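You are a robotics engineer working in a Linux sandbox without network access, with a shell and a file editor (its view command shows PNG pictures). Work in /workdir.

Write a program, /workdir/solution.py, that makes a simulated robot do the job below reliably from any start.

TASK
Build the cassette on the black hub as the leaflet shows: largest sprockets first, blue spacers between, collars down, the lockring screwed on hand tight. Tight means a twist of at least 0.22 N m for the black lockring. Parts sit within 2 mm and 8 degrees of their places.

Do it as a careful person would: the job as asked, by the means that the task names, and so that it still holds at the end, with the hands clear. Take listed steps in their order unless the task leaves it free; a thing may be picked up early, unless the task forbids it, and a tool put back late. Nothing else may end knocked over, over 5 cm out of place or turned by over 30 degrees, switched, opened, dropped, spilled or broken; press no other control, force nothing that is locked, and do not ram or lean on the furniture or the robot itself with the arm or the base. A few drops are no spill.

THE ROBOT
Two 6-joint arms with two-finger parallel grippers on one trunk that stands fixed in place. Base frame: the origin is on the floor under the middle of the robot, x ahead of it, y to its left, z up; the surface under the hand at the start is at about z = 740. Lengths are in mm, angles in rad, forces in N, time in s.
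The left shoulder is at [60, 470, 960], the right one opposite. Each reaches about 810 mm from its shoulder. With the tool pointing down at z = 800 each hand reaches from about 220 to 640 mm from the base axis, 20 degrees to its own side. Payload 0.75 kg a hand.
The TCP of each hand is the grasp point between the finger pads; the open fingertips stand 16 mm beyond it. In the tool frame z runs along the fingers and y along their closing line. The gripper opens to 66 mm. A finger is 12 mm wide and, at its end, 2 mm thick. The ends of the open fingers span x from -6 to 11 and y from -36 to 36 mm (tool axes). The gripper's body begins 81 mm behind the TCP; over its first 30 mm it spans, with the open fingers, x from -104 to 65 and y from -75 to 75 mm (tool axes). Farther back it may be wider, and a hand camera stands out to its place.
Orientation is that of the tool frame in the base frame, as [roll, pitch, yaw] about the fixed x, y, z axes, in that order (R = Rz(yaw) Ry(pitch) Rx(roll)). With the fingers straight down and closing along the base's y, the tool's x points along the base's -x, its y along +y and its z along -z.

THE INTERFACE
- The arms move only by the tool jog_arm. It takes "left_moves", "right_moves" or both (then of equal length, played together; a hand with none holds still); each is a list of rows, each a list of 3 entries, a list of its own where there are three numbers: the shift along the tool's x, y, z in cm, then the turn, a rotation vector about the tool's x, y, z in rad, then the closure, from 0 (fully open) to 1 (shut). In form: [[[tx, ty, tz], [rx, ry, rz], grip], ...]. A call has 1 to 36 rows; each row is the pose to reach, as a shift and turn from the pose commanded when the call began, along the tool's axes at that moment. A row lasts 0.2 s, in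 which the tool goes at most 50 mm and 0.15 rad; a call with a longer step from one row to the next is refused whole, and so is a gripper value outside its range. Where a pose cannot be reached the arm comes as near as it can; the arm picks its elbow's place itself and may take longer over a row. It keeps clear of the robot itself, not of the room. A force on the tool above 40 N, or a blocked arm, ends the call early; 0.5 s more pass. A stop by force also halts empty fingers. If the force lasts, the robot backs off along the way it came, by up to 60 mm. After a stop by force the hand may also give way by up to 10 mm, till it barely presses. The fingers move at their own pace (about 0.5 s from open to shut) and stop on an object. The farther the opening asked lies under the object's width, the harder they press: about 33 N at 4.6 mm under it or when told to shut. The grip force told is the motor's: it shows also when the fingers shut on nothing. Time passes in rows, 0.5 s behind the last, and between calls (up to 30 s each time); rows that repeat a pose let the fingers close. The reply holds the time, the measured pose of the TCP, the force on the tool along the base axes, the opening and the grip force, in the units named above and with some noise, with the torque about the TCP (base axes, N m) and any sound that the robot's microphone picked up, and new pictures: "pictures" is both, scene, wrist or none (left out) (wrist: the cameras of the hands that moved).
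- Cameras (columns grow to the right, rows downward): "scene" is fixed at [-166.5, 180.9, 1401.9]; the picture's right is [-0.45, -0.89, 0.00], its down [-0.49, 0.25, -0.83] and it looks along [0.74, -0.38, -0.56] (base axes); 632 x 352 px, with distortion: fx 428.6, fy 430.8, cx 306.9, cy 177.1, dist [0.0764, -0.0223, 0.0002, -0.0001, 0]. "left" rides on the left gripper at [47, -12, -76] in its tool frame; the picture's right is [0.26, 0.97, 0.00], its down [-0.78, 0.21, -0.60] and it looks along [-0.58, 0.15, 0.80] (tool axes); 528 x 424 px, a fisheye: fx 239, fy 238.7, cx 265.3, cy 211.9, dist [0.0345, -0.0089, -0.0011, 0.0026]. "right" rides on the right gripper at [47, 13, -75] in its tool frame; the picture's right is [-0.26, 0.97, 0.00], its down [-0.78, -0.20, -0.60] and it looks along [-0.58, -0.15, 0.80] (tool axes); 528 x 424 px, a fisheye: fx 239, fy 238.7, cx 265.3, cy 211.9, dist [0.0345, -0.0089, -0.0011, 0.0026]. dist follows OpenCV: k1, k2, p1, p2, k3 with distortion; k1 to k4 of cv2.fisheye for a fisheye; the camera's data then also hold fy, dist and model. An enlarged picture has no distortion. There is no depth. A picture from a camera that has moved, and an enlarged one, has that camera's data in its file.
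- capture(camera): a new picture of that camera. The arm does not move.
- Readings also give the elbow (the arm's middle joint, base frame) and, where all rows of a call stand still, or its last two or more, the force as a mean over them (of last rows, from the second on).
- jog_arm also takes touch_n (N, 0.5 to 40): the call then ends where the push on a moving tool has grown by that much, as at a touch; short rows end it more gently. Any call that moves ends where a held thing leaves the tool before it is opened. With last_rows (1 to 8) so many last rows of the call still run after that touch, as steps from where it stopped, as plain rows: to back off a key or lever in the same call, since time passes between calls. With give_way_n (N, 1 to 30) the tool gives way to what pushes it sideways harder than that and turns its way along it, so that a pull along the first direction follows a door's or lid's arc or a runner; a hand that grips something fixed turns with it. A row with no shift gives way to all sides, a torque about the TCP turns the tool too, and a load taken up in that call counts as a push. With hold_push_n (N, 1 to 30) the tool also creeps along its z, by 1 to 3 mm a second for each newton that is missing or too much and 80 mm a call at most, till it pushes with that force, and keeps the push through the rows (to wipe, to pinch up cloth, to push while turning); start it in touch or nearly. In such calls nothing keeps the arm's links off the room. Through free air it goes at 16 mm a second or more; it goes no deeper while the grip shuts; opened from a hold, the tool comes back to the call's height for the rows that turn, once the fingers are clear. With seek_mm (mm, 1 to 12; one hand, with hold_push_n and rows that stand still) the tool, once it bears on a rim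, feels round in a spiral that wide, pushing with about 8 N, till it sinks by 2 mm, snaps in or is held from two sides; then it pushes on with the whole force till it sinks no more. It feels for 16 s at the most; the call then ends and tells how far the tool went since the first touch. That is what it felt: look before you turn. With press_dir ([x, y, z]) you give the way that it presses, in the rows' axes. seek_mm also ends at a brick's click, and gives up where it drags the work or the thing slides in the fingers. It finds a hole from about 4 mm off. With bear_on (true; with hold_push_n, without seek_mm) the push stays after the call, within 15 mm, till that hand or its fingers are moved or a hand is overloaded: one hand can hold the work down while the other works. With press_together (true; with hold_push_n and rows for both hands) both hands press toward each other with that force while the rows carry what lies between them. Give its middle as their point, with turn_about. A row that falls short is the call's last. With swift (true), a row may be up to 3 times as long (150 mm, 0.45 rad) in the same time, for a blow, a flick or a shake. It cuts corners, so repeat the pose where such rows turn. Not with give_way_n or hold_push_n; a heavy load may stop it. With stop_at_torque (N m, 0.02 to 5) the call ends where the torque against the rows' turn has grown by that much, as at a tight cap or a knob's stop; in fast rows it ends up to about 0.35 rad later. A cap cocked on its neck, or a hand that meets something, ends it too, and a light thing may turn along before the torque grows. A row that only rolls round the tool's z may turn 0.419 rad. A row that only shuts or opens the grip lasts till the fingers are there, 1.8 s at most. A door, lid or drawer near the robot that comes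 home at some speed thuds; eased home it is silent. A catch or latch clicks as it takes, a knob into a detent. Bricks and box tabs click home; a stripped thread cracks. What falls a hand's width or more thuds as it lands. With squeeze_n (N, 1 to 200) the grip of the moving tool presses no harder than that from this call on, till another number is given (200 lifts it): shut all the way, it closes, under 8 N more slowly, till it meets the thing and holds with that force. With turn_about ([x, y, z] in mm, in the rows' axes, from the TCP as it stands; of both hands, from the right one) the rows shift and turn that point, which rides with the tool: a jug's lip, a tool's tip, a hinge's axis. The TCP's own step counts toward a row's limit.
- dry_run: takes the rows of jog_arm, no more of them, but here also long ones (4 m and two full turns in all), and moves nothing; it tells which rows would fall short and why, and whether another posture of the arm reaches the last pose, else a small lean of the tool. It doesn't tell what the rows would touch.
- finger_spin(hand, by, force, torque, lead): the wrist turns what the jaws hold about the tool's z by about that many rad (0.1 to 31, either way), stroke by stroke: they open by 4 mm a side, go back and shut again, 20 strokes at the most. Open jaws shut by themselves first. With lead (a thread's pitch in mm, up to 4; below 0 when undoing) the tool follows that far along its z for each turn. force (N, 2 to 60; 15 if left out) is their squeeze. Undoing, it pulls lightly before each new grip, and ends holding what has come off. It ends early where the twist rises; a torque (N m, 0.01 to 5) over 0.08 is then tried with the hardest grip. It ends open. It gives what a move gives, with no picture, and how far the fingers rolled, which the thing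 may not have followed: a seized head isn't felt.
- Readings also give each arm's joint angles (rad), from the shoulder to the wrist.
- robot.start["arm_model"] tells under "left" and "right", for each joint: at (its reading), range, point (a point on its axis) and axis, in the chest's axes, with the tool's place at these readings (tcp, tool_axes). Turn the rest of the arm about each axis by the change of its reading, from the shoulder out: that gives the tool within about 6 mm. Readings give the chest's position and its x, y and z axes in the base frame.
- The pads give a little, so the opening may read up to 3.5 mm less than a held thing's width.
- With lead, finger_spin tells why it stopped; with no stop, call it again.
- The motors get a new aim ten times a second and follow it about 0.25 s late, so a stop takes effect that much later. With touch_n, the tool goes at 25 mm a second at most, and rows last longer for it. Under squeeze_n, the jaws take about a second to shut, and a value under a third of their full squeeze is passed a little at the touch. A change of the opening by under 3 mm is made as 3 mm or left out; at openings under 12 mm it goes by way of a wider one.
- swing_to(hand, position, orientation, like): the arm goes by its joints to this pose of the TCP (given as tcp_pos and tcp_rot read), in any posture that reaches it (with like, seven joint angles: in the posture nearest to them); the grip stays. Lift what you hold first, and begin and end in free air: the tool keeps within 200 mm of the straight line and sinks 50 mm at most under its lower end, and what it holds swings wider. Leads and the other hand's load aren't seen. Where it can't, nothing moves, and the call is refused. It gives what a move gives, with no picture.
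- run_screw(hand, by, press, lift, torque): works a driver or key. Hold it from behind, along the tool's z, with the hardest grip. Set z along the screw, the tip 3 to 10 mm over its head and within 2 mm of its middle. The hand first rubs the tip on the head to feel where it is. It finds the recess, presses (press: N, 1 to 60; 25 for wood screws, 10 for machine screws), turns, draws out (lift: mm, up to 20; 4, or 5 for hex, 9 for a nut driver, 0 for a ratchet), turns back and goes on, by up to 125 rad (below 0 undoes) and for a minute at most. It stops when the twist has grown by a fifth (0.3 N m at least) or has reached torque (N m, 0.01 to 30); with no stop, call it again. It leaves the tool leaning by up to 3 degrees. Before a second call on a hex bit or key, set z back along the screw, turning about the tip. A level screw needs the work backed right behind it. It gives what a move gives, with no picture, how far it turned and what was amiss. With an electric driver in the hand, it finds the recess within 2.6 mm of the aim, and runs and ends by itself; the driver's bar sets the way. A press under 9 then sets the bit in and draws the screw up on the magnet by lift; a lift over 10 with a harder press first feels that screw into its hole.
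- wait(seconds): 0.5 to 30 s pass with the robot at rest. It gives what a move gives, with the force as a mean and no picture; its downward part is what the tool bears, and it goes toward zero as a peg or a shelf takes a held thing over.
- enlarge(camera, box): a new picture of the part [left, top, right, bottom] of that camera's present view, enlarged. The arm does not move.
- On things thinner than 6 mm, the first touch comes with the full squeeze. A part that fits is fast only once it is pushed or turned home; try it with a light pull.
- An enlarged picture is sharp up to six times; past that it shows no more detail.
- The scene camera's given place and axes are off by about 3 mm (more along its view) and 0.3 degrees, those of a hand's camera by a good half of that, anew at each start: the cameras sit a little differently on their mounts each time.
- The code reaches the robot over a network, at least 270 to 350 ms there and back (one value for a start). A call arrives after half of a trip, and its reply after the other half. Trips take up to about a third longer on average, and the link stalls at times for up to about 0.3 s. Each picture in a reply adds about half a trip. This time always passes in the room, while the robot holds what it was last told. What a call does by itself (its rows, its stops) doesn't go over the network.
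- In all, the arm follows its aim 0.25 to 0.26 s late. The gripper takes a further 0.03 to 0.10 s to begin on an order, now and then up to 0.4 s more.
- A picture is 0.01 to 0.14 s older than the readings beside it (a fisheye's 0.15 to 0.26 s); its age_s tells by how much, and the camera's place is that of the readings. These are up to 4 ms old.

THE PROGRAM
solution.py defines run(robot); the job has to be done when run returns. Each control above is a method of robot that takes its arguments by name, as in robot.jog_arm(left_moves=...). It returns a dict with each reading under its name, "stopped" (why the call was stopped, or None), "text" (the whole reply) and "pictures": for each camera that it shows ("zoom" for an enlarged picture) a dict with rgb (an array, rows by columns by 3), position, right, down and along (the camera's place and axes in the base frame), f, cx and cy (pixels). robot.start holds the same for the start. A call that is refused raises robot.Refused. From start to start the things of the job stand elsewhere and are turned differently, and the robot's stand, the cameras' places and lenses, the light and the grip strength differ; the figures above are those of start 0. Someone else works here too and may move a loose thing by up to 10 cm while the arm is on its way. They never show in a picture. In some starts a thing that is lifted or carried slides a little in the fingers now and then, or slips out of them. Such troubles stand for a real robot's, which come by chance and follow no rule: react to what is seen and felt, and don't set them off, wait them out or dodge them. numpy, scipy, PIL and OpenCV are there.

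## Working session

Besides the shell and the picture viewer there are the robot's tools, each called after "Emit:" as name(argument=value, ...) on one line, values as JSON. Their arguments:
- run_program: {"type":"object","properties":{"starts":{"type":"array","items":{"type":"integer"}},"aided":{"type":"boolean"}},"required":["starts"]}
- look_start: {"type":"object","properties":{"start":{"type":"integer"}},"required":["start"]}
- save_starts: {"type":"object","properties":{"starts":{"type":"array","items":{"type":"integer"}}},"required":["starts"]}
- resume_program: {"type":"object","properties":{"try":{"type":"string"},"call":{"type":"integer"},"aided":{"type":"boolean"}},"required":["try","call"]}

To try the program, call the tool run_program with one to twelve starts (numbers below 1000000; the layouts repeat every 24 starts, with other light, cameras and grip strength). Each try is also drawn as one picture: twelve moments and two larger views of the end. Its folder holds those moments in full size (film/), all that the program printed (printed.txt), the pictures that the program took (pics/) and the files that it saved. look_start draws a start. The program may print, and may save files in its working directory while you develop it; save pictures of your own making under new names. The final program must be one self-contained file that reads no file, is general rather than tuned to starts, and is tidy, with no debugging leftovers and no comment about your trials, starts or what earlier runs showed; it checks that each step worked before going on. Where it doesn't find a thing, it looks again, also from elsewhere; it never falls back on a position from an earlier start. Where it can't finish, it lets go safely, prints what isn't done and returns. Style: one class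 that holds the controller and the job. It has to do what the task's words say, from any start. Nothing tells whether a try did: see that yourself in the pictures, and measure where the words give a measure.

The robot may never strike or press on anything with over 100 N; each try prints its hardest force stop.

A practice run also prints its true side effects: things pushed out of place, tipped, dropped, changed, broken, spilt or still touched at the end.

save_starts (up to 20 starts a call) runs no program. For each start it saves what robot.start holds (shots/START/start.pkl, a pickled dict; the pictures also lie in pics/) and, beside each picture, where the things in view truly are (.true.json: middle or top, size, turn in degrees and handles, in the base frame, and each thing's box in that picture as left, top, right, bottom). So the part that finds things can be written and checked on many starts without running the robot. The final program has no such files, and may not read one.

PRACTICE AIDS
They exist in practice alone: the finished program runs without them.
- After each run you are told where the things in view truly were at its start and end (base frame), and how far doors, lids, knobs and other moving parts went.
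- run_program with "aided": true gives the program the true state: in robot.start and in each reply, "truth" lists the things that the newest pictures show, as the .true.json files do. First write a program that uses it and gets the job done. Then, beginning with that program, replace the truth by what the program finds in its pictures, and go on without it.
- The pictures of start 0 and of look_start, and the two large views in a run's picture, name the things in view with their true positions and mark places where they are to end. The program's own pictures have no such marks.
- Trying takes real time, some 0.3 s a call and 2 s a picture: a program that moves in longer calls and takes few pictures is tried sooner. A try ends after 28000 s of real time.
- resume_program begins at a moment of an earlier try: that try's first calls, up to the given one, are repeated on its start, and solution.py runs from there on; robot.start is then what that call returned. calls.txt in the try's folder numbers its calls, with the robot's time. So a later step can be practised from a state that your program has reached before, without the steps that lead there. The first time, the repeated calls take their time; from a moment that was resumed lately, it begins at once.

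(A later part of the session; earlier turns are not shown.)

```bash
cd /workdir && ls && wc -l src/*.py && cat src/n_job.py
```

```text
a.txt
b.txt
build.py
calls.py
core.py
core_old.py
dbg.py
dev.txt
dv.py
e1.py
e2.py
ed.py
err0.py
err1.py
fake.py
fake2.py
fit0.py
fitg.py
geo.py
hubs.py
lay.py
lib.py
lib0.py
m.py
mont.py
pics
pl.py
runs
shots
show.py
solution.py
src
src_old
src_v10
src_v11
src_v12
src_v5
src_v6
src_v7
src_v8
src_v9
start0
t1.py
t2.py
t3.py
t_all.py
t_blk.py
t_c115.py
t_col.py
t_conf.py
t_cov.py
t_cover.py
t_drag.py
t_far.py
t_flat.py
t_head.py
t_head2.py
t_head3.py
t_map.py
t_rel.py
t_route.py
t_scan.py
t_seen.py
t_side.py
t_slab.py
t_spot.py
t_spot2.py
t_stand.py
t_thr.py
t_why.py
tab.py
unw.py
v
x1.py
x2.py
x3.py
x4.py
x5.py
x6.py
x7.py
zz_all.py
    20 src/a_head.py
   198 src/b_geom.py
    95 src/c_cam.py
   130 src/d_bench.py
   251 src/e_parts.py
   125 src/e_shape.py
   107 src/f_fit.py
    85 src/g_spot.py
   419 src/m_job.py
   648 src/n_job.py
    53 src/z_dev.py
    42 src/zz_cone.py
    40 src/zz_far.py
    27 src/zz_flat.py
    31 src/zz_probe.py
  2271 total

    # ------------------------------------------------------------ searching for a part

    def sightings(self, part):
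        """Views that may show the part, with its pose and fit: of the hub and all the bench, each from three sides."""
        last, top = part.pose[:3, 3], self.hub[:3, 3]
        cells = [np.array([x, y, TABLE_Z + 5.0]) for x, y in product((-70, 0, 70), repeat=2)]
        stations = [(*last[:2], 0)] + list(product((300, 470, 640), range(-540, 301, 200), [0]))
        areas = [([top - 20 * UP], 190)] + [([station + cell for cell in cells], 270) for station in stations]
        visits = [(np.linalg.norm((np.mean(points, 0) - last)[:2]) + 70 * k, points, distance, lean, first)
                  for points, distance in areas for k, (lean, first) in enumerate(((0.3, 0), (0.7, -70), (0.7, 70)))]
        for _, points, distance, lean, first in sorted(visits, key=lambda visit: visit[0]):
            middle = np.mean(points, 0)
            hand, q = self.look_from(middle, lambda hand: self.slant_sights(hand, middle, lean, first)
                                     + self.slant_sights(hand, middle, lean + 0.4), distance)
            for point in sorted(points, key=lambda point: np.linalg.norm(point - last)) if hand else []:
                self.park(OTHER[hand])
                self.travel(hand, q)
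                view = self.zoom(hand, point + 15 * UP, part.radius + 50)
                for other in self.parts:
                    if other is not part and other.state in ("home", "found"):
                        mask_part(view, other)
                T, share = spot(view, part, point, 45)
                say('  spot', point, T[:3, 3], T[:3, 2], share)  # dev
                keep(view, 'spot', part, T if share > 0.2 else None)  # dev
                if share > GOOD_FIT - 0.04:
                    yield view, T, share

    def confirm(self, part, first_view, T, share):
        """The part's pose and fit in a nearer picture from another side; without room for one, a lesser fit."""
        centre, normal = T[:3, 3], T[:3, 2]
        before = unit(centre - first_view.T[:3, 3])
        sights = [unit(lean * level(a * DEG) - UP) for lean in (0.3, 0.65, 1.1) for a in range(0, 360, 30)]
        sights = sorted((sight for sight in sights if sight @ before < 0.93 and abs(sight @ normal) > 0.45),
                        key=lambda sight: abs(abs(sight @ normal) - 0.85) + 0.5 * sight[2])
        hand, q = self.look_from(centre, lambda hand: sights, 180)
        if hand is None:
            return T, share - 0.05
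        self.travel(hand, q)
        view = self.zoom(hand, centre, part.radius + 16)
        plate = T @ shift(0, 0, front_plate(part, (view.T[:3, 3] - centre) @ normal)[1])
        T, share = max((close_in(view, part, guess) for guess in (plate, mirrored(first_view, plate))), key=second)
        say('  confirm', T[:3, 3], T[:3, 2], share)  # dev
        keep(view, 'confirm', part, T)  # dev
        return T, share

    def search(self, part):
        """Finds a part that was dropped or moved.  Where it seemed to be before and was not, it has to fit better."""
        for sighting in self.sightings(part):
            T, share = self.confirm(part, *sighting)
            if share < GOOD_FIT + 0.05 + 0.06 * sum(np.linalg.norm(T[:3, 3] - place) < 20 for place in part.misses):
                continue
            part.state, part.pose = "found", T
            on_hub = inverse(self.hub) @ T
            if (np.linalg.norm(on_hub[:2, 3]) < 4 and on_hub[2, 2] > 0.995
                    and on_hub[2, 3] - part.height / 2 < max(-3, part.bottom + 2)):
                self.count_as_fitted(part, 40 * DEG * round(np.arctan2(on_hub[1, 0], on_hub[0, 0]) / (40 * DEG)))
            return
        raise RuntimeError(f"the {part.name} is nowhere to be seen")

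    # ------------------------------------------------------------ picking a part up

    def best_heading(self, part, T):
        """The turn about the hub, in steps of one spline, that suits the grasp T best, with its ease."""
        hand, others, turns = part.hand, self.things(part, hub=False), []
        others.balls[:, 3] += 3  # the hand is pushed about while it feels for the splines
        above = shift(0, 0, self.hover_gap(part) + 12 + part.height / 2)
        depth, opening, backs = ((part.release + part.height / 2, 15, (0, 22, part.withdrawal)) if hand == "left" else
                                 (-5, 2 * part.radius, [0]))
        for angle in np.arange(0, 360, 40 if part.teeth else 10) * DEG:
            turned = self.hub @ turn_z(angle)
            if joint_margin(true_joints(hand, turned @ above @ T, self.errors[hand])) > 0.08:
                poses = [turned @ shift(0, 0, depth) @ T @ pose(p=back * BACKWARD) for back in backs]
                turns.append((angle, min(self.ease(hand, U, others, opening) for U in poses)))
        return max((option for option in turns if option[1] > 0), key=second, default=(0.0, -1.0))

    def best_grasp(self, part, where, hand, grasps, others, least=0.0):
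        """The grasp that suits the hand best, both with the part at where and at the hub, and its score."""
        best, detour = None, 0.1 if hand == part.hand else 0.2  # the worth of a grasp that asks for a change of hands
        if part.mass > 0.1 and part.state == "home":
            detour /= 20
        for grasp in grasps:
            T, own = where @ grasp.T, grasp.own and hand == part.hand
            worth = grasp.worth * 0.3 ** sum(alike(T, U, 25) for U in part.tried)
            if worth * (1.2 if own else detour) <= least:
                continue
            here = self.ease(hand, T, others, grasp.spread)
            if worth * here * (1.2 if own else detour) <= least:
                continue
            tips = finger_points(T @ pose(p=2.2 * grasp.press * unit(grasp.back)), (grasp.width, grasp.spread))
            here = min(here, self.ease(hand, T @ pose(p=grasp.back), others, grasp.spread),
                       clearance(tips, others) / 2.5)
            score = worth * here * detour
            if own and worth * here * 1.2 > least:
                grasp.at_hub = grasp.at_hub or self.best_heading(part, grasp.T)[1]
                score = max(score, worth * (min(here, grasp.at_hub) + 0.2 * here * grasp.at_hub))
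            if score > least:
                best, least = grasp, score
                grasp.here = here  # dev
        return best, least

    def look_close(self, part, hand, grasp):
        """Measures the part from beside the place where the fingers start toward it.  False if it is not there."""
        opening = grasp.spread or 36
        self.grip(hand, opening)
        ready, others = part.pose @ grasp.T @ pose(p=grasp.back), self.obstacles(hand)
        poses = [ready, ready @ shift(15, 0, -15)]
        if grasp.kind == "face":
            poses = [ready @ shift(0, SIDE[hand] * y, -back) for y in (90, -110, 60, -80) for back in (0, 30)]
        eases = [min(0.4, *(self.ease(hand, U, others, opening) for U in (T, blend(T, ready, 0.5))),
                     *(clearance(finger_points(blend(T, ready, share), [opening]), others) / 25
                       for share in (0, 0.3, 0.6))) - 0.03 * k for k, T in enumerate(poses)]
        for k in np.argsort(eases)[::-1][:2]:
            if eases[k] < -0.2 and grasp.kind == "face":
                break
            self.travel(hand, self.joints(hand, poses[k]))
            view = self.zoom(hand, part.pose[:3, 3], part.radius + 12)
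            guesses = [part.pose]
            if part.state == "held":
                held = self.arms[OTHER[hand]].held
                guesses += [part.pose @ inverse(held) @ pivoted(held, a * DEG) for a in range(-45, 46, 10)]
            guesses = [T for guess in guesses for T in deeper(view, guess, (0, -5, 5, -10, 10))]
            tilt = 0.05 if part.state != "home" else 0.002 if part.slab == "board" else 0.01
            found, share = either_side(view, part, *find_part(view, part, guesses, 13, 20, [2, 2, 2, tilt, tilt]))
            say('  close', (inverse(part.pose) @ found)[:3, 3], rotvec(inverse(part.pose) @ found) / DEG, share)  # dev
            keep(view, 'close', part, found)  # dev
            if share > GOOD_FIT:
                if part.state == "home":
                    self.put_slab(part.slab, self.places[part.slab] + np.r_[(found - part.pose)[:2, 3], 0])
                if part.state == "held":
                    self.arms[OTHER[hand]].held = inverse(self.tool(OTHER[hand])) @ found
                part.pose, part.misses = found, []
                return True
        part.misses.append(part.pose[:3, 3])
        return False

    def reach(self, hand, goal, grasp):
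        """Moves the tool to goal along the grasp's way in."""
        tips = (0, 0, FINGER_END)
        self.glide(hand, goal @ pose(p=grasp.back), 12)
        self.glide(hand, goal @ pose(p=(3 + grasp.press) * unit(grasp.back)), 4)
        if grasp.press:
            self.settle(hand, goal, tips, 0.7, (3, 7), 5)
        self.settle(hand, goal, tips, 0.7, (-2, 2) if grasp.kind == "face" else (-0.6, 0.6))

    def take(self, part, hand, planned, others):
        """Moves the open fingers onto the part, near the pose planned, and shuts them."""
        near = [grasp for grasp in part.grasps if alike(part.pose @ grasp.T, planned, 25)]
        arm, grasp = self.arms[hand], self.best_grasp(part, part.pose, hand, near, others)[0]
        if grasp is None:
            raise InterruptedError(f"there is no room to grip the {part.name} as planned")
        say('  take', hand, grasp.kind, grasp.own, grasp.press, grasp.worth, grasp.here, grasp.at_hub)  # dev
        goal = part.pose @ grasp.T
        part.tried.append(goal)
        if abs(self.opening(hand) - grasp.spread) > 3:
            self.grip(hand, grasp.spread)
        self.reach(hand, goal, grasp)
        down_to = goal if grasp.press else None
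        opening = self.spread(hand) if grasp.kind == "bore" else self.grip(hand, 0, down_to=down_to)
        say('  gripped', opening, self.reply[hand + '_gripper_force'], (inverse(goal) @ self.tool(hand))[:3, 3], self.reply[hand + '_ft_force'])  # dev
        if not (5 if grasp.kind == "bore" else 0.6 * grasp.width - 0.8) < opening < grasp.width + 4:
            self.let_go(hand, grasp.spread, grasp.back)
            raise InterruptedError(f"the fingers missed the {part.name}")
        arm.load, arm.held = part, inverse(self.tool(hand)) @ part.pose
        arm.holding = {"rim": (opening - 3, np.inf), "bore": (0, opening + 3)}.get(grasp.kind, (0.25, np.inf))
        part.state, part.holder, part.grasp, part.tries, part.slack = "held", hand, grasp, 0, 0
        if grasp.own and hand == part.hand:
            part.tried = []

    def let_go(self, hand, opening, back):
        self.arms[hand].load = None
        self.grip(hand, opening)
        self.glide(hand, self.tool(hand) @ pose(p=back), 4)

    def best_hand(self, part, where, grasps, least=0.0):
        """The hand and the grasp that suit the part best where it rests, and their score."""
        best = None, None
        for hand in (part.hand, OTHER[part.hand]):
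            grasp, least = self.best_grasp(part, where, hand, grasps, self.things(part), least)
            best = (hand, grasp) if grasp else best
        return *best, least

    def drag_steps(self, part, least):
        """Free shifts of the part to where its grasp scores over least or, if that is little, toward an arm."""
        others, steps = self.things(part), []
        allowed = overlap(part, part.pose, others) + 6
        for way, length in product(level(np.arange(0, 360, 20) * DEG), (25, 50, 80)):
            path = [pose(p=share * length * way) @ part.pose for share in np.linspace(0, 1, 7)]
            if all(overlap(part, T, others) < allowed for T in path):
                score = min(self.best_hand(part, levelled(path[-1]), part.grasps[::5], least)[2], 5 * POOR_GRASP)
                before, after = (min(np.linalg.norm(T[:3, 3] - shoulder(hand)) for hand in SIDE) for T in path[::6])
                if score > least or least < POOR_GRASP / 4 and before - after > 10:
                    steps.append((length * way, score * (1 - length / 300) + 1e-6 * (before - after)))
        return [step for step, _ in sorted(steps, key=second, reverse=True)]

    def plan_drag(self, part, least):
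        """The hand, the hook and the part's shift for the best of these shifts that an arm can make."""
        others = self.things(part)

        def score(hand, hook, step, floor=0.0):
            pull = pose(p=step + hook.play * unit(step))
            return self.best_grasp(part, pull @ part.pose, hand, [hook], others, floor)[1]

        options = [(score(hand, hook, np.zeros(3)), hand, hook) for hand in SIDE for hook in hooks(part, hand)]
        options = sorted((option for option in options if option[0] > 0), key=lambda option: -option[0])[:150]
        for step in self.drag_steps(part, least):
            best, most = None, 0.0
            for at_start, hand, hook in options:
                if at_start > most and all(score(hand, hook, share * step, most) > most for share in (1, 0.33, 0.67)):
                    best = hand, hook, step
                    most = min(score(hand, hook, share * step) for share in (1, 0, 0.33, 0.67))
            if best:
                return best
        return None

    def drag(self, part, hand, hook, step):
        """Draws the part over the bench with the shut fingers."""
        say('  drag', hand, hook.play, hook.worth, (part.pose @ hook.T)[:3, 2], (part.pose @ hook.T)[:3, 0], step)  # dev
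        self.park(OTHER[hand])
        planned = part.pose
        seen, part.state = self.look_close(part, hand, hook), "lost"
        if seen:
            goal = pose(p=(part.pose - planned)[:3, 3]) @ planned @ hook.T
            self.grip(hand, 0)
            self.reach(hand, goal, hook)
            self.glide(hand, pose(p=-BEAR_DOWN * UP) @ goal, 2, rest=False)
            self.glide(hand, pose(p=step + hook.play * unit(step) - BEAR_DOWN * UP) @ goal, 3)
< truncated lines 326-456 >
...part(view, part, guesses, 15, 20, [3, 3, 3, 0.05, 0.05]), key=second)
        hub, hub_share = self.see_hub(view, [part_cover(part, T)])
        keep(view, 'held', part, T, hub)  # dev
        say('  held', (inverse(guess) @ T)[:3, 3], rotvec(inverse(guess) @ T) / DEG, share, 'hub', hub[:3, 3] - self.hub[:3, 3], hub_share)  # dev
        if share < GOOD_FIT:
            raise InterruptedError(f"the {part.name} is not to be seen in the fingers")
        arm.held = inverse(tool) @ T
        before = part.target @ turn_z(-part.heading)
        seen = hub_share > (0.3 if np.linalg.norm((hub - before)[:3, 3]) < 1.5 else 0.5)
        hub = hub if seen else before
        part.heading += 40 * DEG * round(rotvec(inverse(part.target) @ T)[2] / (40 * DEG))
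        part.target = hub @ turn_z(part.heading)
        say('       off', self.offset(part), rotvec(inverse(part.target) @ T) / DEG)  # dev
        return seen

    def bring(self, part):
        """Carries the part over the hub and measures both."""
        hand, gap = part.hand, self.hover_gap(part)
        self.park(OTHER[hand])
        for first in (0, 90):
            part.heading = self.best_heading(part, inverse(self.arms[hand].held))[0]
            part.target = self.hub @ turn_z(part.heading)
            self.travel(hand, self.joints(hand, self.over_hub(part, gap + 12)))
            self.glide(hand, self.over_hub(part, gap), 3)
            if hand == "left":
                top = self.hub[:3, 3]
                self.aim_camera("right", top + 5 * UP, [-UP] + self.slant_sights("right", top, 0.15, first), 150)
            if self.measure_held(part, 10):
                return
        raise InterruptedError("the freehub is not to be seen")

    def line_up(self, part):
        hand, middle = part.hand, self.arms[part.hand].held[:3, 3]
        self.glide(hand, self.over_hub(part, 8), 2)
        self.settle(hand, self.over_hub(part, 0), middle, 0.8, (2, 9), 5, 6)
        self.rest(hand)
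        self.measure_held(part, 3)
        self.settle(hand, self.over_hub(part, -0.5), middle, 0.3, (0.5, 6), 3, 18)

    def press(self, part, depth, shifts):
        """Lowers the part by the shoulder alone till it would be depth mm deep, through these (x, y, twist) shifts."""
        hand, held = part.hand, self.arms[part.hand].held
        touch = self.over_hub(part, -0.5)
        higher = true_tool(hand, self.joints(hand, touch) - SHOULDER, self.errors[hand])
        sink = SHOULDER / (higher @ held - touch @ held)[2, 3]
        start, aims = -self.offset(part)[2], []
        for k, (x, y, twist) in enumerate(shifts):
            T = part.target @ shift(x, y, part.height / 2 - 0.5) @ turn_z(twist) @ inverse(held)
            q = self.joints(hand, T) + sink * (min(start + k + 1, depth) - 0.5)
            aims.append(self.leading_aim(hand, q, SHOULDER * 10))
        self.play(hand, aims)
        say('  pressed', self.offset(part), self.reply[hand + '_ft_force'], self.opening(hand))  # dev

    def release_level(self, part):
        """How deep the held part's underside can go before the fingers meet the parts below."""
        if part.hand == "left":
            return part.release
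        tips = carry(inverse(self.arms["right"].held), [(x, 0, FINGER_END) for x in FINGER_EDGES])
        return part.bottom + max(0.0, -part.height / 2 - tips[:, 2].min())

    def entered(self, part):
        """Whether the held part is past the chamfers at the top of the hub."""
        return self.offset(part)[2] < max(-3.0, self.release_level(part) + 1.0)

    def enter(self, part):
        """Presses the part onto the splines, with small circles if it does not go by itself."""
        self.press(part, 8, [(0, 0, 0)] * 12)
        centre, angles = np.zeros(2), np.arange(1, 13) * np.pi / 5
        fade = np.minimum(1, np.arange(11, -1, -1) / 2)
        for radius in (1.0, 1.5, 2.0):
            if self.entered(part):
                break
            centre = 0.7 * centre - 2 * self.offset(part)[:2]
            circle_shifts = centre + radius * fade[:, None] * level(angles)[:, :2]
            self.press(part, 8, np.c_[circle_shifts, fade * radius * DEG * np.sin(2 * angles)])
        self.measure_held(part, 3)
        upright = part.target[:3, 2] @ (self.tool(part.hand) @ self.arms[part.hand].held)[:3, 2] > np.cos(6 * DEG)
        return self.entered(part) and upright and np.linalg.norm(self.offset(part)[:2]) < 1.5

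    def lower(self, part):
        """Takes the part down the splines as far as the fingers can go, or till it binds."""
        floor = self.release_level(part) + (2.0 if part.hand == "left" else 0.5)  # the left hand tends to sink on
        while self.offset(part)[2] > floor + 1:
            goal = max(floor, self.offset(part)[2] - 9)
            self.glide(part.hand, self.over_hub(part, goal), 1.5, rest=False)
            say('  lowered', goal, self.offset(part), self.reply[part.hand + '_ft_force'])  # dev
            if goal == floor or self.offset(part)[2] > goal + 4:
                break

    def slide_on(self, part):
        hand = part.hand
        self.bring(part)
        mark(self, 'brought ' + part.name)  # dev
        if not self.can_slide(part):
            raise InterruptedError(f"the {part.name} has slid in the fingers")
        for _ in range(3):
            self.line_up(part)
            if self.enter(part):
                break
        else:
            raise InterruptedError(f"the {part.name} does not go onto the hub")
        self.lower(part)
        depth, width = self.offset(part)[2], self.opening(hand)
        self.count_as_fitted(part, part.heading)
        if hand == "left":
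            self.let_go(hand, width + 8, part.withdrawal * BACKWARD)
        else:
            self.arms[hand].load = None
            self.grip(hand, width + 12)
            self.glide(hand, shift(0, 0, 14 - depth) @ self.tool(hand), 4)

    def count_as_fitted(self, part, heading):
        part.state, part.pose = "fitted", self.hub @ turn_z(heading) @ shift(0, 0, part.bottom + part.height / 2)

    def height_over_seat(self, part):
        """How far the highest side of the part on the hub is above its seat; None if the part cannot be made out."""
        top = self.hub[:3, 3]
        view = self.zoom("right", top + part.bottom * UP / 2, max(part.radius + 8, 38))
        hub, hub_share = self.see_hub(view, [])
        hub = hub if hub_share > 0.45 else self.hub
        view.covers = [hub_cover(hub)]
        seat = hub @ inverse(self.hub) @ part.pose
        guesses = [shift(0, 0, z) @ seat for z in np.arange(-1, 2 - part.bottom)]
        T, share = find_part(view, part, guesses, 0.3, 1, [0.4, 0.4, 2, 0.05, 0.05])
        keep(view, 'seat', part, T, hub)  # dev
        off = inverse(seat) @ T
        say('  seat', off[:3, 3], rotvec(off) / DEG, share, 'hub', hub[:3, 3] - self.hub[:3, 3], hub_share)  # dev
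        return off[2, 3] + 17 * np.linalg.norm(rotvec(off)[:2]) if share > 0.2 else None

    def push_down(self, part):
        """Pushes the part to its seat with the fingertips astride the hub."""
        top = self.hub[:3, 3]
        astride = pose(p=top) @ turn_z(outward("right", top)) @ pinch(14, 0, 0)
        self.park("left")
        self.grip("right", 39)
        self.travel("right", self.joints("right", shift(0, 0, 25) @ astride))
        self.glide("right", shift(0, 0, 8) @ astride, 3)
        self.settle("right", shift(0, 0, 6) @ astride, (0, 0, FINGER_END), 0.5, (-1, 3))
        self.glide("right", shift(0, 0, part.bottom + part.height - 4) @ astride, 1)
        self.glide("right", shift(0, 0, 4) @ self.tool("right"), 2)
        self.grip("right", 52)
        self.glide("right", shift(0, 0, 14) @ astride, 4)

    def check_seat(self, part):
        """Makes sure that the part is on the hub and all the way down."""
        top = self.hub[:3, 3]
        for attempt, first in enumerate((0, 50, -50, 0)):
            if attempt or part.hand == "left":
                self.park("left")
                self.aim_camera("right", top - 10 * UP, self.slant_sights("right", top, 0.6, first), 150)
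            height = self.height_over_seat(part)
            if height is not None and -2 < height < (4.5 if part.kind == "spacer" else 1.5):
                return
            if height is not None and height > 0 and attempt in (1, 2):
                self.push_down(part)
        part.state = "lost"
        raise InterruptedError(f"the {part.name} is not on its seat")

    # ------------------------------------------------------------ screwing the lockring on

    def see_lockring(self, ring):
        """Measures the lockring on the hub; returns the height of its middle over the top of the freehub."""
        view = self.zoom("right", ring.pose[:3, 3], 30)
        T, share = find_part(view, ring, deeper(view, ring.pose, (-2, 0, 2)), 5, 0, [2, 2, 2, 0.01, 0.01])
        keep(view, 'ring', ring, T)  # dev
        say('  ring', (inverse(self.hub) @ T)[:3, 3], T[:3, 2], share)  # dev
        if share < GOOD_FIT:
            ring.state = "lost"
            raise InterruptedError("the lockring is not to be seen on the hub")
        ring.pose = T
        return T[2, 3] - self.hub[2, 3]

    @staticmethod
    def round_lockring(ring, angle, lift=0.0):
        """The tool across the lockring's head, turned by angle degrees from the way that the arm points."""
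        middle = ring.pose[:3, 3]
        return pose(p=middle + lift * UP) @ turn_z(outward("right", middle) + angle * DEG) @ pinch(14, 6.0, 2.1)

    def sweep(self, ring, start, end, lift, rest=True):
        """Turns the tool about the hub's axis; returns the twist that the wrist then feels (N m)."""
        angles = np.linspace(start, end, int(abs(end - start) / 7) + 2)[1:]
        self.follow("right", [self.joints("right", self.round_lockring(ring, a, lift)) for a in angles], rest)
        return -np.dot(self.reply["right_moment"], self.tool("right")[:3, 2])

    def tighten(self, ring):
        """Runs the lockring down with a light grip, which slips at the end, then twists it home with a firm one."""
        if np.linalg.norm(self.tool("right")[:2, 3] - ring.pose[:2, 3]) > 15 or self.opening("right") < 45:
            self.park("left")
            self.grip("right", 52)
            self.travel("right", self.joints("right", self.round_lockring(ring, 0, 25)))
        self.glide("right", self.round_lockring(ring, 0), 3)
        self.sweep(ring, 0, STROKE, 0)
        heights, lift, firm = [], 0.0, False
        for stroke in range(24):
            if stroke % 3 == 0 or firm:
                heights.append(self.see_lockring(ring))
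            if stroke > 8 and heights[-1] > max(heights[0] - 0.7, 3.2):
                ring.state = "found"
                raise InterruptedError("the lockring's thread has not taken")
            lift += 0.6 * (self.round_lockring(ring, STROKE) - self.tool("right"))[2, 3]
            self.settle("right", self.round_lockring(ring, STROKE), (0, 0, FINGER_END), 1.5, (-1.2, 1.5))
            if abs(self.grip("right", 0, 200 if firm else 20) - 2 * ring.radius + 1) > 2.5:
                raise InterruptedError("the fingers missed the lockring")
            angle, twists = STROKE, [0.0]
            while angle > -STROKE and twists[-1] < TIGHT:
                step = 4 if firm else 2 * STROKE
                twists.append(self.sweep(ring, angle, angle - step, lift - 1.5, rest=False))
                angle -= step
            say('  stroke', stroke, firm, np.array(twists), self.reply['right_ft_force'][2], self.reply['right_gripper_force'])  # dev
            self.grip("right", 52)
            if firm and (twists[-1] >= TIGHT or np.sort(twists)[-3] >= TIGHT_ENOUGH):
                self.glide("right", self.round_lockring(ring, angle, 20), 4)
                if self.see_lockring(ring) > 3.2:
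                    raise RuntimeError("the lockring is tight before it is down")
                return
            self.sweep(ring, angle, STROKE, lift)
            firm = twists[-1] > 0.17 or heights[-1] < 1.6
        raise InterruptedError("the lockring does not get tight")

    # ------------------------------------------------------------ the job

    def mount(self, part):
        """Takes one part from whatever state it is in to its place."""
        if part.state == "held":
            part.tries += 1
            if part.tries > 2:
                self.put_down(part)
        if part.state == "lost":
            self.search(part)
        if part.state in ("home", "found"):
            self.fetch(part)
        for _ in range(3):
            if part.state == "held" and not self.can_slide(part):
                self.hand_over(part)
        if part.state == "held":
            self.slide_on(part)
        if part.kind == "lockring":
            self.tighten(part)
        else:
            self.check_seat(part)
        mark(self, 'done ' + part.name)  # dev

    def back_off(self):
        """Frees the hands after a trouble: an empty one opens and draws back, one that holds a part lifts it."""
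        for hand, arm in sorted(self.arms.items(), key=lambda item: item[1].load is not None):
            if arm.load:
                self.lift(hand, 15 + max(0.0, 10 - carry(inverse(self.hub), arm.load.pose[:3, 3])[2])
                          * (np.linalg.norm((arm.load.pose - self.hub)[:2, 3]) < 20))
            elif self.tool(hand)[2, 3] < 1000:
                self.let_go(hand, max(self.opening(hand) + 12 * (arm.closure == 1), 12), 30 * BACKWARD)

    def insist(self, attempts, step, *arguments):
        for attempt in range(attempts):
            try:
                if attempt:
                    with suppress(InterruptedError):
                        self.back_off()
                return step(*arguments)
            except (InterruptedError, self.robot.Refused) as trouble:
                print("Trouble:", trouble)
                say("TROUBLE", trouble)  # dev
                reason = trouble
        raise RuntimeError(reason)

    def clear_hands(self):
        for hand, arm in self.arms.items():
            if arm.load:
                self.put_down(arm.load)
            self.park(hand)

    def build(self):
        done = 0
        try:
            for hand in SIDE:
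                self.fix_aim(hand, self.arms[hand].q)
            self.insist(4, self.survey)
            self.insist(4, self.find_hub)
            mark(self, 'surveyed')  # dev
            for part in self.parts:
                self.insist(20, self.mount, part)
                done += 1
            print("The cassette is built and its lockring is tight.")
        except RuntimeError as reason:
            print(f"Not done, because {reason}. Still to fit:", ", ".join(part.name for part in self.parts[done:]))
        if self.hub is not None:
            with suppress(RuntimeError):
                self.insist(3, self.clear_hands)


def run(robot):
    CassetteJob(robot).build()
```

```bash
cd /workdir && sed -n 195,335p src/n_job.py
```

```text
    def plan_drag(self, part, least):
        """The hand, the hook and the part's shift for the best of these shifts that an arm can make."""
        others = self.things(part)

        def score(hand, hook, step, floor=0.0):
            pull = pose(p=step + hook.play * unit(step))
            return self.best_grasp(part, pull @ part.pose, hand, [hook], others, floor)[1]

        options = [(score(hand, hook, np.zeros(3)), hand, hook) for hand in SIDE for hook in hooks(part, hand)]
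        options = sorted((option for option in options if option[0] > 0), key=lambda option: -option[0])[:150]
        for step in self.drag_steps(part, least):
            best, most = None, 0.0
            for at_start, hand, hook in options:
                if at_start > most and all(score(hand, hook, share * step, most) > most for share in (1, 0.33, 0.67)):
                    best = hand, hook, step
                    most = min(score(hand, hook, share * step) for share in (1, 0, 0.33, 0.67))
            if best:
                return best
        return None

    def drag(self, part, hand, hook, step):
        """Draws the part over the bench with the shut fingers."""
        say('  drag', hand, hook.play, hook.worth, (part.pose @ hook.T)[:3, 2], (part.pose @ hook.T)[:3, 0], step)  # dev
        self.park(OTHER[hand])
        planned = part.pose
        seen, part.state = self.look_close(part, hand, hook), "lost"
        if seen:
            goal = pose(p=(part.pose - planned)[:3, 3]) @ planned @ hook.T
            self.grip(hand, 0)
            self.reach(hand, goal, hook)
            self.glide(hand, pose(p=-BEAR_DOWN * UP) @ goal, 2, rest=False)
            self.glide(hand, pose(p=step + hook.play * unit(step) - BEAR_DOWN * UP) @ goal, 3)
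            say('  dragged', (self.tool(hand) - pose(p=step) @ goal)[:3, 3], self.reply[hand + '_ft_force'])  # dev
            part.pose = pose(p=step) @ part.pose
            self.lift(hand, 30)

    def fetch(self, part):
        """Picks the part up from where it rests."""
        part.tries += 1
        for looked_again in (False, True):
            hand, grasp, score = self.best_hand(part, part.pose, part.grasps)
            awkward = grasp is None or score < POOR_GRASP and grasp.kind != "bore" and part.tries % 3
            plan = awkward and part.state == "found" and self.plan_drag(part, 2 * score)
            if plan:
                self.drag(part, *plan)
                raise InterruptedError(f"the {part.name} lay where it could not be gripped")
            if grasp is None:
                part.state, part.slack = "lost", min(part.slack + 3, 9)
                raise InterruptedError(f"there is no room to grip the {part.name}")
            say('  grasp', hand, grasp.kind, grasp.own, grasp.press, grasp.worth, grasp.here, grasp.at_hub, score * 100)  # dev
            planned = part.pose @ grasp.T
            part.tried.append(planned)
            self.park(OTHER[hand])
            seen = self.look_close(part, hand, grasp)
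            if seen or part.state == "home":
                part.tried.pop()
            if seen:
                break
            if looked_again or part.state == "found":
                part.state = "lost"
                raise InterruptedError(f"the {part.name} is not in its place")
            self.find_slab(part.slab)
        rise, others = 30 if part.state == "home" and part.slab == "board" else 55, self.things(part)
        if part.state == "found":
            part.state = "lost"  # a grasp that fails may move it
        self.take(part, hand, planned, others)
        self.lift(hand, rise)

    def lift(self, hand, rise):
        """Raises the tool, and draws it in as far as the arm's reach asks."""
        inward = -level(outward(hand, self.tool(hand)[:3, 3]))
        goals = [pose(p=rise * UP + step * inward) @ self.tool(hand) for step in (0, 10, 25)]
        self.glide(hand, max(goals, key=lambda T: min(0.1, joint_margin(true_joints(hand, T, self.errors[hand])))), 6)

    # ------------------------------------------------------------ changing hands

    def can_slide(self, part):
        """Whether the part is held so that it can be slid on the hub."""
        tool = inverse(self.arms[part.holder].held)
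        tips = carry(tool, [(x, 0, FINGER_END) for x in np.linspace(*FINGER_EDGES, 5)])
        bore_free = part.hand == "right" or np.linalg.norm(tips[:, :2], axis=1).min() > 19
        return part.holder == part.hand and part.grasp.own and bore_free and self.best_heading(part, tool)[1] > 0

    def beside_hand(self, hand, q):
        return beside(self.things(), arm_balls(hand, q, self.errors[hand], self.opening(hand)))

    def hand_over(self, part):
        """Passes the part to the other hand, in the air between the arms."""
        giver, taker = part.holder, OTHER[part.holder]
        arm, given, things = self.arms[giver], part.grasp, self.things()
        grasps = [grasp for grasp in part.grasps if grasp.own and taker == part.hand or grasp.kind == "face"]
        plan, score = None, 0.0
        for R in Rotation.random(500, self.random).as_matrix():
            T = pose(R, MEETING_POINT) @ inverse(arm.held)
            if self.ease(giver, T, things, self.opening(giver)) > 0.55:
                q = self.joints(giver, T)
                grasp, score = self.best_grasp(part, T @ arm.held, taker, grasps, self.beside_hand(giver, q), score)
                plan, score = ((q, grasp), 1.1 * score) if grasp else (plan, score)
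        if plan is None:
            raise InterruptedError(f"the {part.name} cannot change hands")
        q, grasp = plan
        say('  meeting', taker, grasp.kind, grasp.own, grasp.worth, grasp.here, grasp.at_hub, score, q / DEG)  # dev
        self.park(taker)
        self.travel(giver, q)
        self.rest(giver)
        planned = part.pose @ grasp.T
        if not self.look_close(part, taker, grasp):
            raise InterruptedError(f"the {part.name} is not to be seen in the fingers")
        holding, arm.holding = arm.holding, (-np.inf, np.inf)  # the taker's grip may ease the giver's
        try:
            self.take(part, taker, planned, self.beside_hand(giver, arm.q))
        finally:
            arm.holding = holding
        self.let_go(giver, given.spread, given.back)
        self.park(giver)

    def put_down(self, part):
        """Lays the held part on a free place of the bench, as flat as the grasp allows."""
        hand, things, options = part.holder, self.things(), []
        tool = inverse(self.arms[hand].held)
        for R in Rotation.random(3000, self.random).as_matrix():
            height = part.radius * np.hypot(*R[2, :2]) + part.height / 2
            T = pose(R, (self.random.uniform(270, 420), self.random.uniform(-350, 250), TABLE_Z + height + 1))
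            if (self.ease(hand, T @ tool, things, self.opening(hand)) > 0.4
                    and clearance(part_balls(part, shift(0, 0, 25) @ T) + (0, 0, 0, 15), things) > 0):
                options.append((T @ tool, -height))
        if not options:
            raise RuntimeError(f"there is no room to put the {part.name} down")
        goal = max(options, key=second)[0]
        self.park(OTHER[hand])
        self.travel(hand, self.joints(hand, shift(0, 0, 25) @ goal))
        self.glide(hand, goal, 2)
        part.state = "lost"
        self.let_go(hand, part.grasp.spread, part.grasp.back)

    # ------------------------------------------------------------ sliding a part on

    @staticmethod
    def hover_gap(part):
        """How far over the hub's top the held part leaves the camera a view of it."""
```

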